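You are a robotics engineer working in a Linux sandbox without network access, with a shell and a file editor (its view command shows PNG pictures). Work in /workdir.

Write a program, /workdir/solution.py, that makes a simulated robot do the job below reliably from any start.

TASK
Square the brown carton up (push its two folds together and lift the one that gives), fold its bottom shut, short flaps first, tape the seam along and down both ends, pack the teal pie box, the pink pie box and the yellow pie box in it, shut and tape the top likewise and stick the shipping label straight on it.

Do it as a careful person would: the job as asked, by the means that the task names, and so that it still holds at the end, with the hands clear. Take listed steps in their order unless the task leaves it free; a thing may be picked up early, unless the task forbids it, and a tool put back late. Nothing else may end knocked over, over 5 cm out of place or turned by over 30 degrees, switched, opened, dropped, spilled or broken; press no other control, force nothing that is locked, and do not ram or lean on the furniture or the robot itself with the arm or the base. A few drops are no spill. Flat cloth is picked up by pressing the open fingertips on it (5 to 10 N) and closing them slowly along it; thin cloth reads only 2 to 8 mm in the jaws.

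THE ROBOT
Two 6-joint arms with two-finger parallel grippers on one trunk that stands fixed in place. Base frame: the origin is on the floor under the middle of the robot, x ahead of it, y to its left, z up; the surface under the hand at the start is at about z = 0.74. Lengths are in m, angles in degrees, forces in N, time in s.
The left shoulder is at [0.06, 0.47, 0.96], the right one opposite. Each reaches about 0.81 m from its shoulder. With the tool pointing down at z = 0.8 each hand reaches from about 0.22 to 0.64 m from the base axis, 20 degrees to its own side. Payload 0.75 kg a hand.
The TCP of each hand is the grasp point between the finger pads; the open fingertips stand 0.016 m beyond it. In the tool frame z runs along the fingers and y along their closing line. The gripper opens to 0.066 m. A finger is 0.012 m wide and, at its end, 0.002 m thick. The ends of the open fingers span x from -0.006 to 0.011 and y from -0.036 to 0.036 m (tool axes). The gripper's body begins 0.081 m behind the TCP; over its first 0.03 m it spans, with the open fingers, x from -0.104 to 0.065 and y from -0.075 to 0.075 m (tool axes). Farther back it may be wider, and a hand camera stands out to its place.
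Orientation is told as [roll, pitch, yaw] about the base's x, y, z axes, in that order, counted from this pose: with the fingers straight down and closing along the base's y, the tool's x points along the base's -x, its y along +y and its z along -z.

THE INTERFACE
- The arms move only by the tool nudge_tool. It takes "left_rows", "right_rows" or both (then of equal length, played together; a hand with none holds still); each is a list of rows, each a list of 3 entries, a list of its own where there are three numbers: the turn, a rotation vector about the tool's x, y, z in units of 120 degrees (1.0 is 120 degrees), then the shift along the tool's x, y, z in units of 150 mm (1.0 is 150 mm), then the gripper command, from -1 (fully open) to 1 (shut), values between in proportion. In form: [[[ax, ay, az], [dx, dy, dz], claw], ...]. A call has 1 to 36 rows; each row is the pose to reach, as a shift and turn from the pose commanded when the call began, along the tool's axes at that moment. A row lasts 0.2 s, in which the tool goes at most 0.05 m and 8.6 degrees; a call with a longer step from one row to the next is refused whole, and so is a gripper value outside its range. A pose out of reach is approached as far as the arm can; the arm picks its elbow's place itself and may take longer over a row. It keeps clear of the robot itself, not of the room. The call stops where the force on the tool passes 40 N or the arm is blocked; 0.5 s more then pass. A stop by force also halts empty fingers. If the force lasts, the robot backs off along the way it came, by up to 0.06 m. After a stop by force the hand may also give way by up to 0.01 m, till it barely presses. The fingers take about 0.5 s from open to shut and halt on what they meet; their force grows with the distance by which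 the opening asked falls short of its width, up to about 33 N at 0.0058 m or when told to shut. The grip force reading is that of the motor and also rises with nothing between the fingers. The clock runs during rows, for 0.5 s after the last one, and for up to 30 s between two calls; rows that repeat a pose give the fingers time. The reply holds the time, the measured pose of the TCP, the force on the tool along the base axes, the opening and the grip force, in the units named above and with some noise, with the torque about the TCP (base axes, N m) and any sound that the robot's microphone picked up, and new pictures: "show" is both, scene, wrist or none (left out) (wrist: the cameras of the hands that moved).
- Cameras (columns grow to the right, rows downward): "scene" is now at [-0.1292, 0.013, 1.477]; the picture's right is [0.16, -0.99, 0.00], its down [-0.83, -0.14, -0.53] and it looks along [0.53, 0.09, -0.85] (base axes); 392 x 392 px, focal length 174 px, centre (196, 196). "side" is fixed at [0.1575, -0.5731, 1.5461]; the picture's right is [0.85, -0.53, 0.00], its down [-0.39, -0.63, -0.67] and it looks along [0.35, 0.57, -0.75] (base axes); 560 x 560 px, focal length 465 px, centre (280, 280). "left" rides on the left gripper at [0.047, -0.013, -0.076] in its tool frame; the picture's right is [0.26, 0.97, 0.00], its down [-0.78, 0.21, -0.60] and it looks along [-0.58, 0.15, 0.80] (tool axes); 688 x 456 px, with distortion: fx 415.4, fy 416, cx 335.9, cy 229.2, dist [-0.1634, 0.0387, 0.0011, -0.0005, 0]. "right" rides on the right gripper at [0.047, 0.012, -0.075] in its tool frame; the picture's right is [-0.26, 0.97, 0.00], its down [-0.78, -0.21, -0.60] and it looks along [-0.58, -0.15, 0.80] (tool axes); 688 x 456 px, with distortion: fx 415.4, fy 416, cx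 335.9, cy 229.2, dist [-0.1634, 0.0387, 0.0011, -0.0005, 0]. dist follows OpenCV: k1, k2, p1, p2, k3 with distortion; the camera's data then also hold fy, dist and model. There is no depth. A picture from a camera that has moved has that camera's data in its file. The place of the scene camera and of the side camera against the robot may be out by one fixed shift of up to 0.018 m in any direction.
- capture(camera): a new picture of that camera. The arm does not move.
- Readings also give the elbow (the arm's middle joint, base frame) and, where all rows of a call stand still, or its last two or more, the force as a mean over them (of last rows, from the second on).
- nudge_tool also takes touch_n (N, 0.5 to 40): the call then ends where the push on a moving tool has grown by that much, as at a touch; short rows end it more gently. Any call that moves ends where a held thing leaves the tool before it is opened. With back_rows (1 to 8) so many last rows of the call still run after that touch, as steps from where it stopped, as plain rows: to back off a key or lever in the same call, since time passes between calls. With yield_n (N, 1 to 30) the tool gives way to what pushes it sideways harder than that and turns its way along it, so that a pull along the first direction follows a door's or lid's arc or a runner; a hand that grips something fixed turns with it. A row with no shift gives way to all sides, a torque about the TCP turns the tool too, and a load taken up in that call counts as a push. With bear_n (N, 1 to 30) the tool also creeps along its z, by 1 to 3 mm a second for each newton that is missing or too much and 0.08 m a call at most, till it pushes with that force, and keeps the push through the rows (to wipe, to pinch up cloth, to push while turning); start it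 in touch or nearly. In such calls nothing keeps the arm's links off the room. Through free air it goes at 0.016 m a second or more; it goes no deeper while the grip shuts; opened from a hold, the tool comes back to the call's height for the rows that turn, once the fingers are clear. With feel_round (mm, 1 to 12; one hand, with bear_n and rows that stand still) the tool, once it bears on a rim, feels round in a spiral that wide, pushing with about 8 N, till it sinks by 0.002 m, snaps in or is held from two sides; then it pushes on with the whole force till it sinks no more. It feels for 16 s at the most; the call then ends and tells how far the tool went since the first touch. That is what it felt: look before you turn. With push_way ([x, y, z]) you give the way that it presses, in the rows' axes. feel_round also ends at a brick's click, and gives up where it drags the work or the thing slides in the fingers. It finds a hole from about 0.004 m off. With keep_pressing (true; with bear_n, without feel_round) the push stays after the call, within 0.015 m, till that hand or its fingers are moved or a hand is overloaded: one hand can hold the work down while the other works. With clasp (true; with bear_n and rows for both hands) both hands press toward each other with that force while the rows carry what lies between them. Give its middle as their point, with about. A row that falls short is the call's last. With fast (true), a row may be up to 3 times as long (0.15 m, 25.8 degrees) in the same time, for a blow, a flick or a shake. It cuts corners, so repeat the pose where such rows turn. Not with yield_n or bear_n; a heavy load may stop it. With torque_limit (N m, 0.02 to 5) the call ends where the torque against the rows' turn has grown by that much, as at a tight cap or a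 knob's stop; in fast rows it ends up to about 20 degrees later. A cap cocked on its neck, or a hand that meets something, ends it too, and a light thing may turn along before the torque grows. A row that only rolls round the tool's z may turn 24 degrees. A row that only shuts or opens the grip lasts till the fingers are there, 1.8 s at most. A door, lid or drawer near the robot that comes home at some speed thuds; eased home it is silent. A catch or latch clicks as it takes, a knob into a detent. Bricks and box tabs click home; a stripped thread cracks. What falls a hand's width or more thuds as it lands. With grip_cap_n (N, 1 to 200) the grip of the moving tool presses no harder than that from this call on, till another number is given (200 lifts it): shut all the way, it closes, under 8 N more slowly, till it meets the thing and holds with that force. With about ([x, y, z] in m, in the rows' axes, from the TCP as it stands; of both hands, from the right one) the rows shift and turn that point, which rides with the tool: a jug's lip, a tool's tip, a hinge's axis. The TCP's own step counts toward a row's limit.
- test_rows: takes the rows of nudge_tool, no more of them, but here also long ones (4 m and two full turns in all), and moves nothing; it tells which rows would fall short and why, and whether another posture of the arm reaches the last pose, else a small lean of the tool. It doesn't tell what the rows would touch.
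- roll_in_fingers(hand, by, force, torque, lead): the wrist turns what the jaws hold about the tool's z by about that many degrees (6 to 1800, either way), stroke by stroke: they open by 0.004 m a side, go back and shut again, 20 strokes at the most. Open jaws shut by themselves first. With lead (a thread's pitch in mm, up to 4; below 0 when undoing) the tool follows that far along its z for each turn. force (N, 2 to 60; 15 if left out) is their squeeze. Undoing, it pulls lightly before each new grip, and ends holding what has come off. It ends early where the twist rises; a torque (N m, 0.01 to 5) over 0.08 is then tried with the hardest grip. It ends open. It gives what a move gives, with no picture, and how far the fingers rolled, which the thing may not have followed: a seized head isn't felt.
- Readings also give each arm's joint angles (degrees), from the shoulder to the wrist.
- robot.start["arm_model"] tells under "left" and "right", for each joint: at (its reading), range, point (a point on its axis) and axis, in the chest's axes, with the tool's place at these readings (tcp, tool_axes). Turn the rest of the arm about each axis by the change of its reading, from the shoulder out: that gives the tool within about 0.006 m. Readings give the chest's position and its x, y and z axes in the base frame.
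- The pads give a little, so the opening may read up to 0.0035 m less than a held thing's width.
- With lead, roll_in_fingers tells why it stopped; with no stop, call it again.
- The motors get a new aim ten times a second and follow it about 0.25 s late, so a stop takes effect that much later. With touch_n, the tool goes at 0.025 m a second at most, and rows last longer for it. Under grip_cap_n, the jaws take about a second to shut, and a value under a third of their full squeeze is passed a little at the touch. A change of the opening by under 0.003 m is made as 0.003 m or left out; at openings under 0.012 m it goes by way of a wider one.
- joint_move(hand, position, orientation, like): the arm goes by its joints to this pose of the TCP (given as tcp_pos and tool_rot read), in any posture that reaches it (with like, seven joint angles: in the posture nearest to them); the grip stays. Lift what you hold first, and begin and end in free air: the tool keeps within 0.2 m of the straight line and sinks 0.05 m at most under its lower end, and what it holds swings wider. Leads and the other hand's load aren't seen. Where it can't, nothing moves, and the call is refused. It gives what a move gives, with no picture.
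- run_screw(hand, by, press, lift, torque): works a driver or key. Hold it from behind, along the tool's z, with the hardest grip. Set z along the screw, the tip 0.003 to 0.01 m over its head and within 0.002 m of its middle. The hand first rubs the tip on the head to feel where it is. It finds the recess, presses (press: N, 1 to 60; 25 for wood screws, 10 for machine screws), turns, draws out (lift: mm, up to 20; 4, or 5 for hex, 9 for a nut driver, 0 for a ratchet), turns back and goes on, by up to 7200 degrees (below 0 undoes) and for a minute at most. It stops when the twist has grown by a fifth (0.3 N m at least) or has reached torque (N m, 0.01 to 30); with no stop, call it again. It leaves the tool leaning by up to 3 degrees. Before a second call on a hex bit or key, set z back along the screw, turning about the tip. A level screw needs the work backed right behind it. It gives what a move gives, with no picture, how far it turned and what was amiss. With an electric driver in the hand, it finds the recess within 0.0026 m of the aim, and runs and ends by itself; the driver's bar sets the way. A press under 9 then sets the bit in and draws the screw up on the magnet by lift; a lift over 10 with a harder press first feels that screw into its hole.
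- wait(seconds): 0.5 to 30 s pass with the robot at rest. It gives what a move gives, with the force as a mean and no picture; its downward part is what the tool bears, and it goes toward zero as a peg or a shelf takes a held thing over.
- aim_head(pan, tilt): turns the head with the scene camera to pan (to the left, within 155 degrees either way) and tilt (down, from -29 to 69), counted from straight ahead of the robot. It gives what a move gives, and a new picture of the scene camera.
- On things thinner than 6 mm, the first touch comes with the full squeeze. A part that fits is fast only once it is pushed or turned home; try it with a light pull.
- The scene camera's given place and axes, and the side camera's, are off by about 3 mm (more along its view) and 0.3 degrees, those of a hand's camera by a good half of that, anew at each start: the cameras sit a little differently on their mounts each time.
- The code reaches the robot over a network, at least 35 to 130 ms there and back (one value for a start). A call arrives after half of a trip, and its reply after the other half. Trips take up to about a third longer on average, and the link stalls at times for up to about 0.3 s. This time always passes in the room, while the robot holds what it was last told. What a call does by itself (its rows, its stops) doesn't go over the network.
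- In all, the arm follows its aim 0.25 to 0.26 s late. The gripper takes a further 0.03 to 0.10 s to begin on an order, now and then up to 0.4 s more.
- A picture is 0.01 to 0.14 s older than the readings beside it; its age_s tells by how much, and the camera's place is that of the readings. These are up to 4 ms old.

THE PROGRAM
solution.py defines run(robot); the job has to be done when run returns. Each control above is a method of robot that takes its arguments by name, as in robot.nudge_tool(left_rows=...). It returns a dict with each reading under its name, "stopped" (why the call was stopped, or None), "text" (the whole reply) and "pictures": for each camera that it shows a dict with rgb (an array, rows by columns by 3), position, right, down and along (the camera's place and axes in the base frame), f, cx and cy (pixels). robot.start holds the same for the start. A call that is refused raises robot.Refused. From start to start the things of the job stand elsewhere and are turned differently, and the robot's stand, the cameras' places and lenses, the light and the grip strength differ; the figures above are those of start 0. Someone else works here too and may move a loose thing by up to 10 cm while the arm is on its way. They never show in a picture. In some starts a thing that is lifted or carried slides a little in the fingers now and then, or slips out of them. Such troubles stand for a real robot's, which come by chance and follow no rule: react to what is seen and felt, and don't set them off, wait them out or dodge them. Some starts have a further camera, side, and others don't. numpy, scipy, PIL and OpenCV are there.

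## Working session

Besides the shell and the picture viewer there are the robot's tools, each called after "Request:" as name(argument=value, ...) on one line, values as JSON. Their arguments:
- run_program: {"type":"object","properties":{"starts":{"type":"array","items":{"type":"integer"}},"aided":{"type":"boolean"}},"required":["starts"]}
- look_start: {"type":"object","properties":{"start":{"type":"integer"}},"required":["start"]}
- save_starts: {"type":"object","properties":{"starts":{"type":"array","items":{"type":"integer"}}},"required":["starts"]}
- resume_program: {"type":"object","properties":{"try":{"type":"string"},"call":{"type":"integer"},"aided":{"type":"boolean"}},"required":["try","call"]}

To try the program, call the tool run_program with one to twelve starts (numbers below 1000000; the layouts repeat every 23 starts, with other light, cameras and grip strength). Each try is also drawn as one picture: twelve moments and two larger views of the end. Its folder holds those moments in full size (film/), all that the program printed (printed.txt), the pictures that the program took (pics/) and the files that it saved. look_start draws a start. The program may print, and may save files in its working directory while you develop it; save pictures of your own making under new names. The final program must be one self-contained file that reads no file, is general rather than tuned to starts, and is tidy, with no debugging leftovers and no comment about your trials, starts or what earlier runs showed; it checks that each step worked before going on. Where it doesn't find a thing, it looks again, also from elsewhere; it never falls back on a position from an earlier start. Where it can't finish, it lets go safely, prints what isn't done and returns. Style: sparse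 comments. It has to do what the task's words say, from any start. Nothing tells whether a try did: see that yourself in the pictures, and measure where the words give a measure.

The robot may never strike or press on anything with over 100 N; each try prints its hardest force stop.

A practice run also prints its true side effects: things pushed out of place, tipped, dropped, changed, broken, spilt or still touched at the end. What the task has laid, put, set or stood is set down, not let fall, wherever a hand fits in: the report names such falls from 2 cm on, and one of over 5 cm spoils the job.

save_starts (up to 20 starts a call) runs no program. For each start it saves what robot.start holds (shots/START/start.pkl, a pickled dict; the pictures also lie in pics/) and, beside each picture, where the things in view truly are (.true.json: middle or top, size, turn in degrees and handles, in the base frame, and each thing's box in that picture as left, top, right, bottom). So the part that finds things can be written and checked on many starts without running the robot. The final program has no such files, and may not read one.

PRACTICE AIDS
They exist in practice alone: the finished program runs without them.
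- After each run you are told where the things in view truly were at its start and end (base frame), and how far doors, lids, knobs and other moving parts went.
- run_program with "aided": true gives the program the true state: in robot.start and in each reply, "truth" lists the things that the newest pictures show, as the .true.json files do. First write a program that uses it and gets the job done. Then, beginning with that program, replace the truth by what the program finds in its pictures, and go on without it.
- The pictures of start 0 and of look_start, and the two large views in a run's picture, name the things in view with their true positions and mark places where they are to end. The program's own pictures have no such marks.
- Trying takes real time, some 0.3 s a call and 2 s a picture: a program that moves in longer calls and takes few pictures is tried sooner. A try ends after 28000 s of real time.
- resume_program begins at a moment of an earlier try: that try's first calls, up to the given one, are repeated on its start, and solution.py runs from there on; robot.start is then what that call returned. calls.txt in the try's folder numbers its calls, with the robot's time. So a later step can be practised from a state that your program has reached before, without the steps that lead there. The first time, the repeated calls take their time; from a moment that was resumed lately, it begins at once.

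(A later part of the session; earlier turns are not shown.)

View /tmp/a.png

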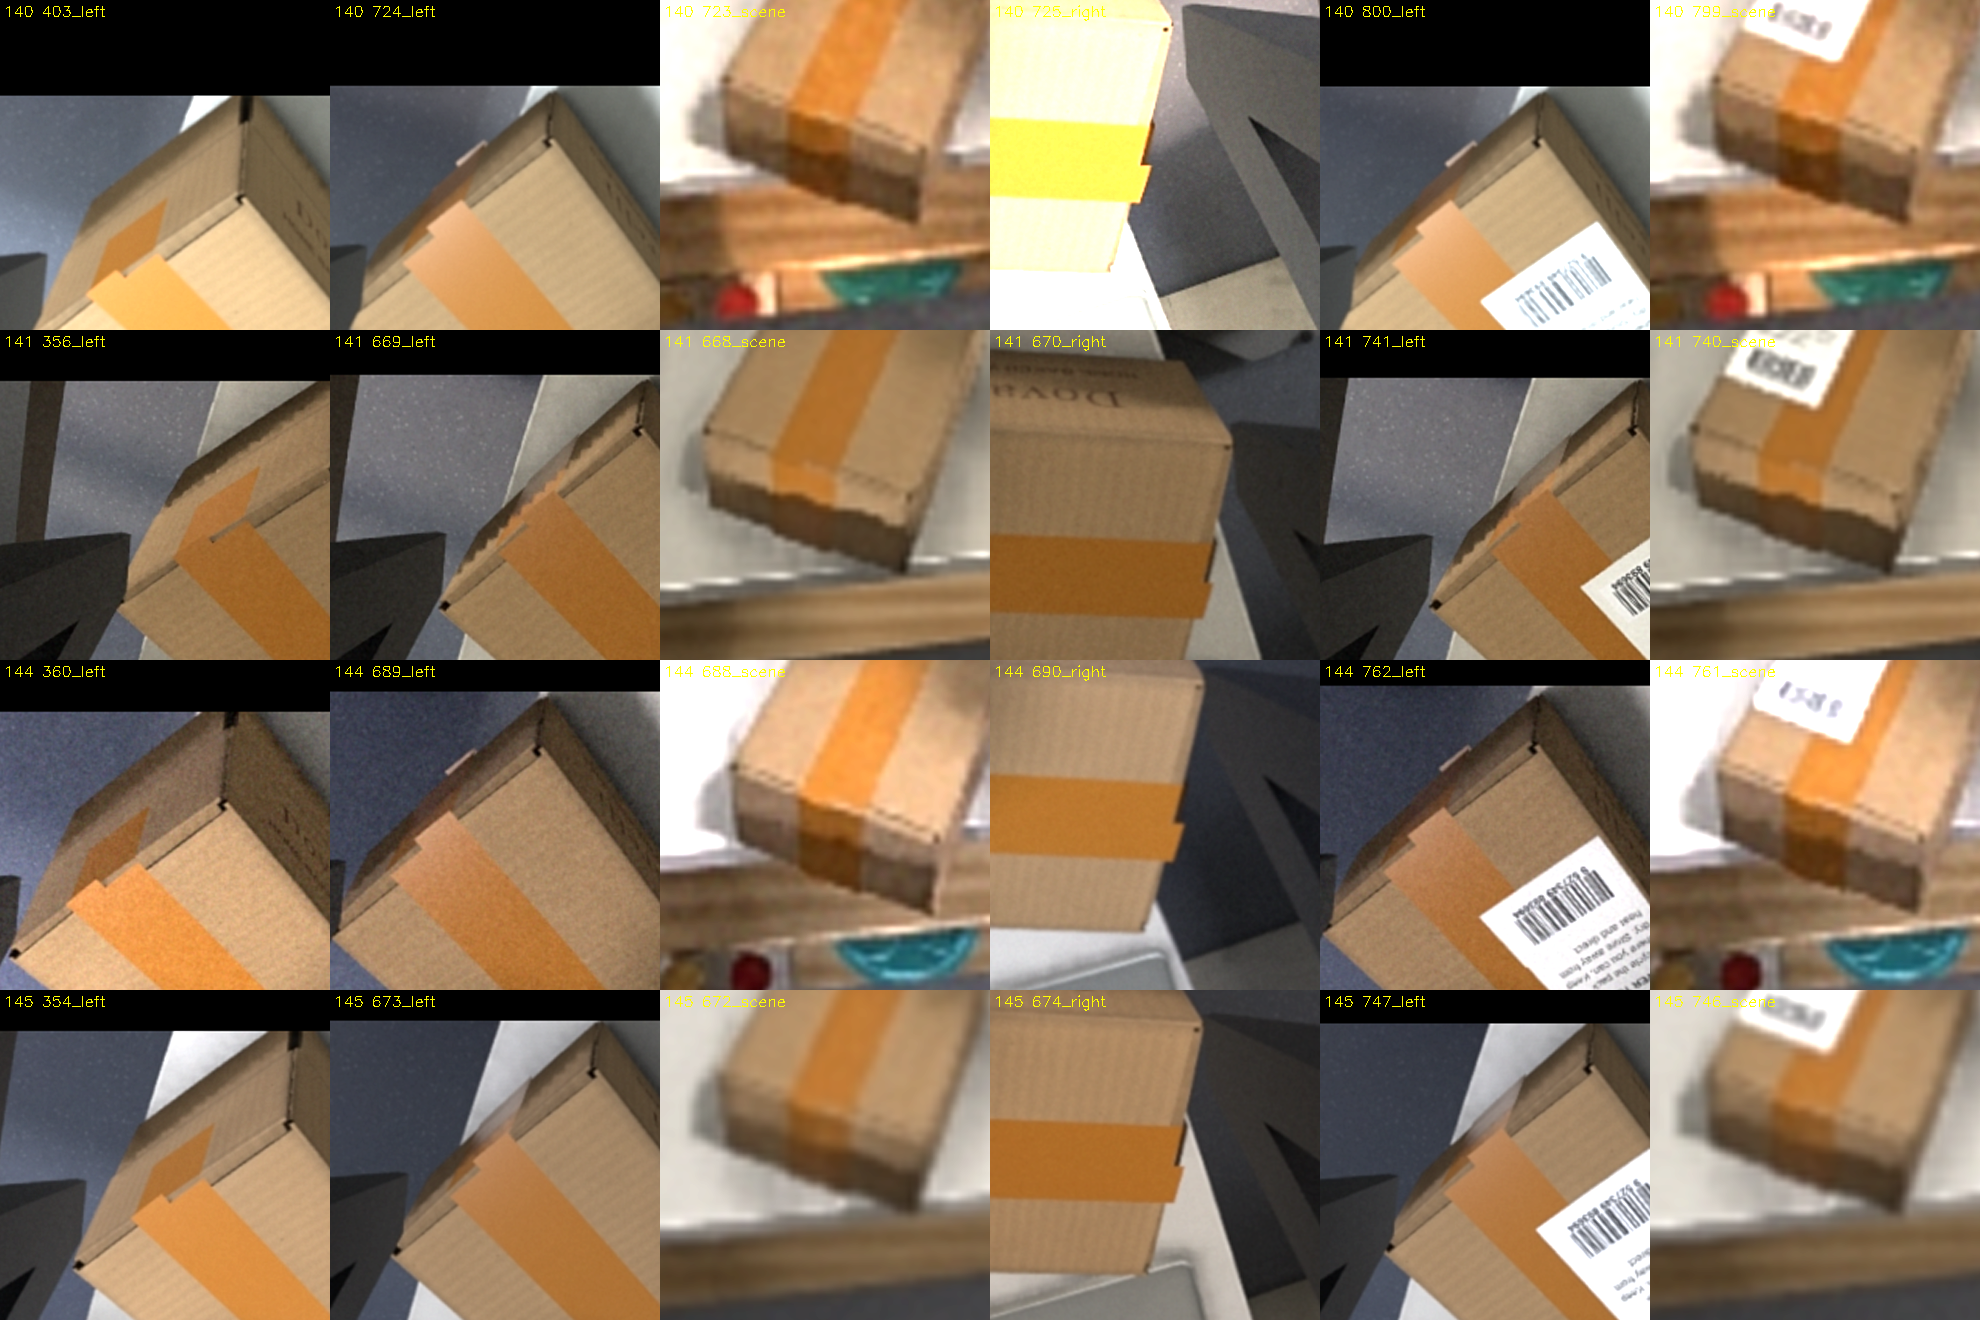

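```bash
cd /workdir; for r in 119_start126 120_start132 124_start147; do cmp solution.py runs/$r/solution.py && echo "same as $r"; done; python3 -m py_compile solution.py && echo compiles; grep -n -E "^(import|from) " solution.py; echo "-- leftovers:"; grep -n -i -E "truth|[^_a-z.]open\(|imread|imwrite|pickle|np\.(load|save)|debug|todo|trial|start [0-9]|run [0-9]" solution.py; echo "-- prints:"; grep -n "print(" solution.py; cat runs/119_*/printed.txt runs/120_*/printed.txt runs/124_*/printed.txt | sed 's/row [0-9]*/row N/' | cut -c1-110 | sort | uniq -c
```

```text
same as 119_start126
same as 120_start132
same as 124_start147
compiles
5:from contextlib import suppress
6:from dataclasses import dataclass, field, replace
7:from functools import partial
8:from itertools import product
10:import cv2
11:import numpy as np
12:from scipy.ndimage import binary_fill_holes
13:from scipy.spatial.transform import Rotation
-- leftovers:
-- prints:
2557:            print('Trouble: %s.' % trouble)
2580:    print('Not done: %s.' % '; '.join(undone) if undone else 'The carton is packed, taped and labelled.')
     22 The carton is packed, taped and labelled.
      1 Trouble: a move was stopped: stopped in row N (left hand): the force on the tool passed its limit at 40 N (the
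      2 Trouble: a move was stopped: stopped in row N (left hand): the held thing left the tool; the commanded pose is
      2 Trouble: a move was stopped: stopped in row N (right hand): the held thing left the tool; the commanded pose i
      1 Trouble: a short flap did not stay folded.
      1 Trouble: a short flap is caught.
      1 Trouble: the carton has been moved.
      1 Trouble: the flaps did not shut.
      3 Trouble: the pink pie box has been moved.
      1 Trouble: the tape is not complete.
      2 Trouble: the yellow pie box has been moved.
```

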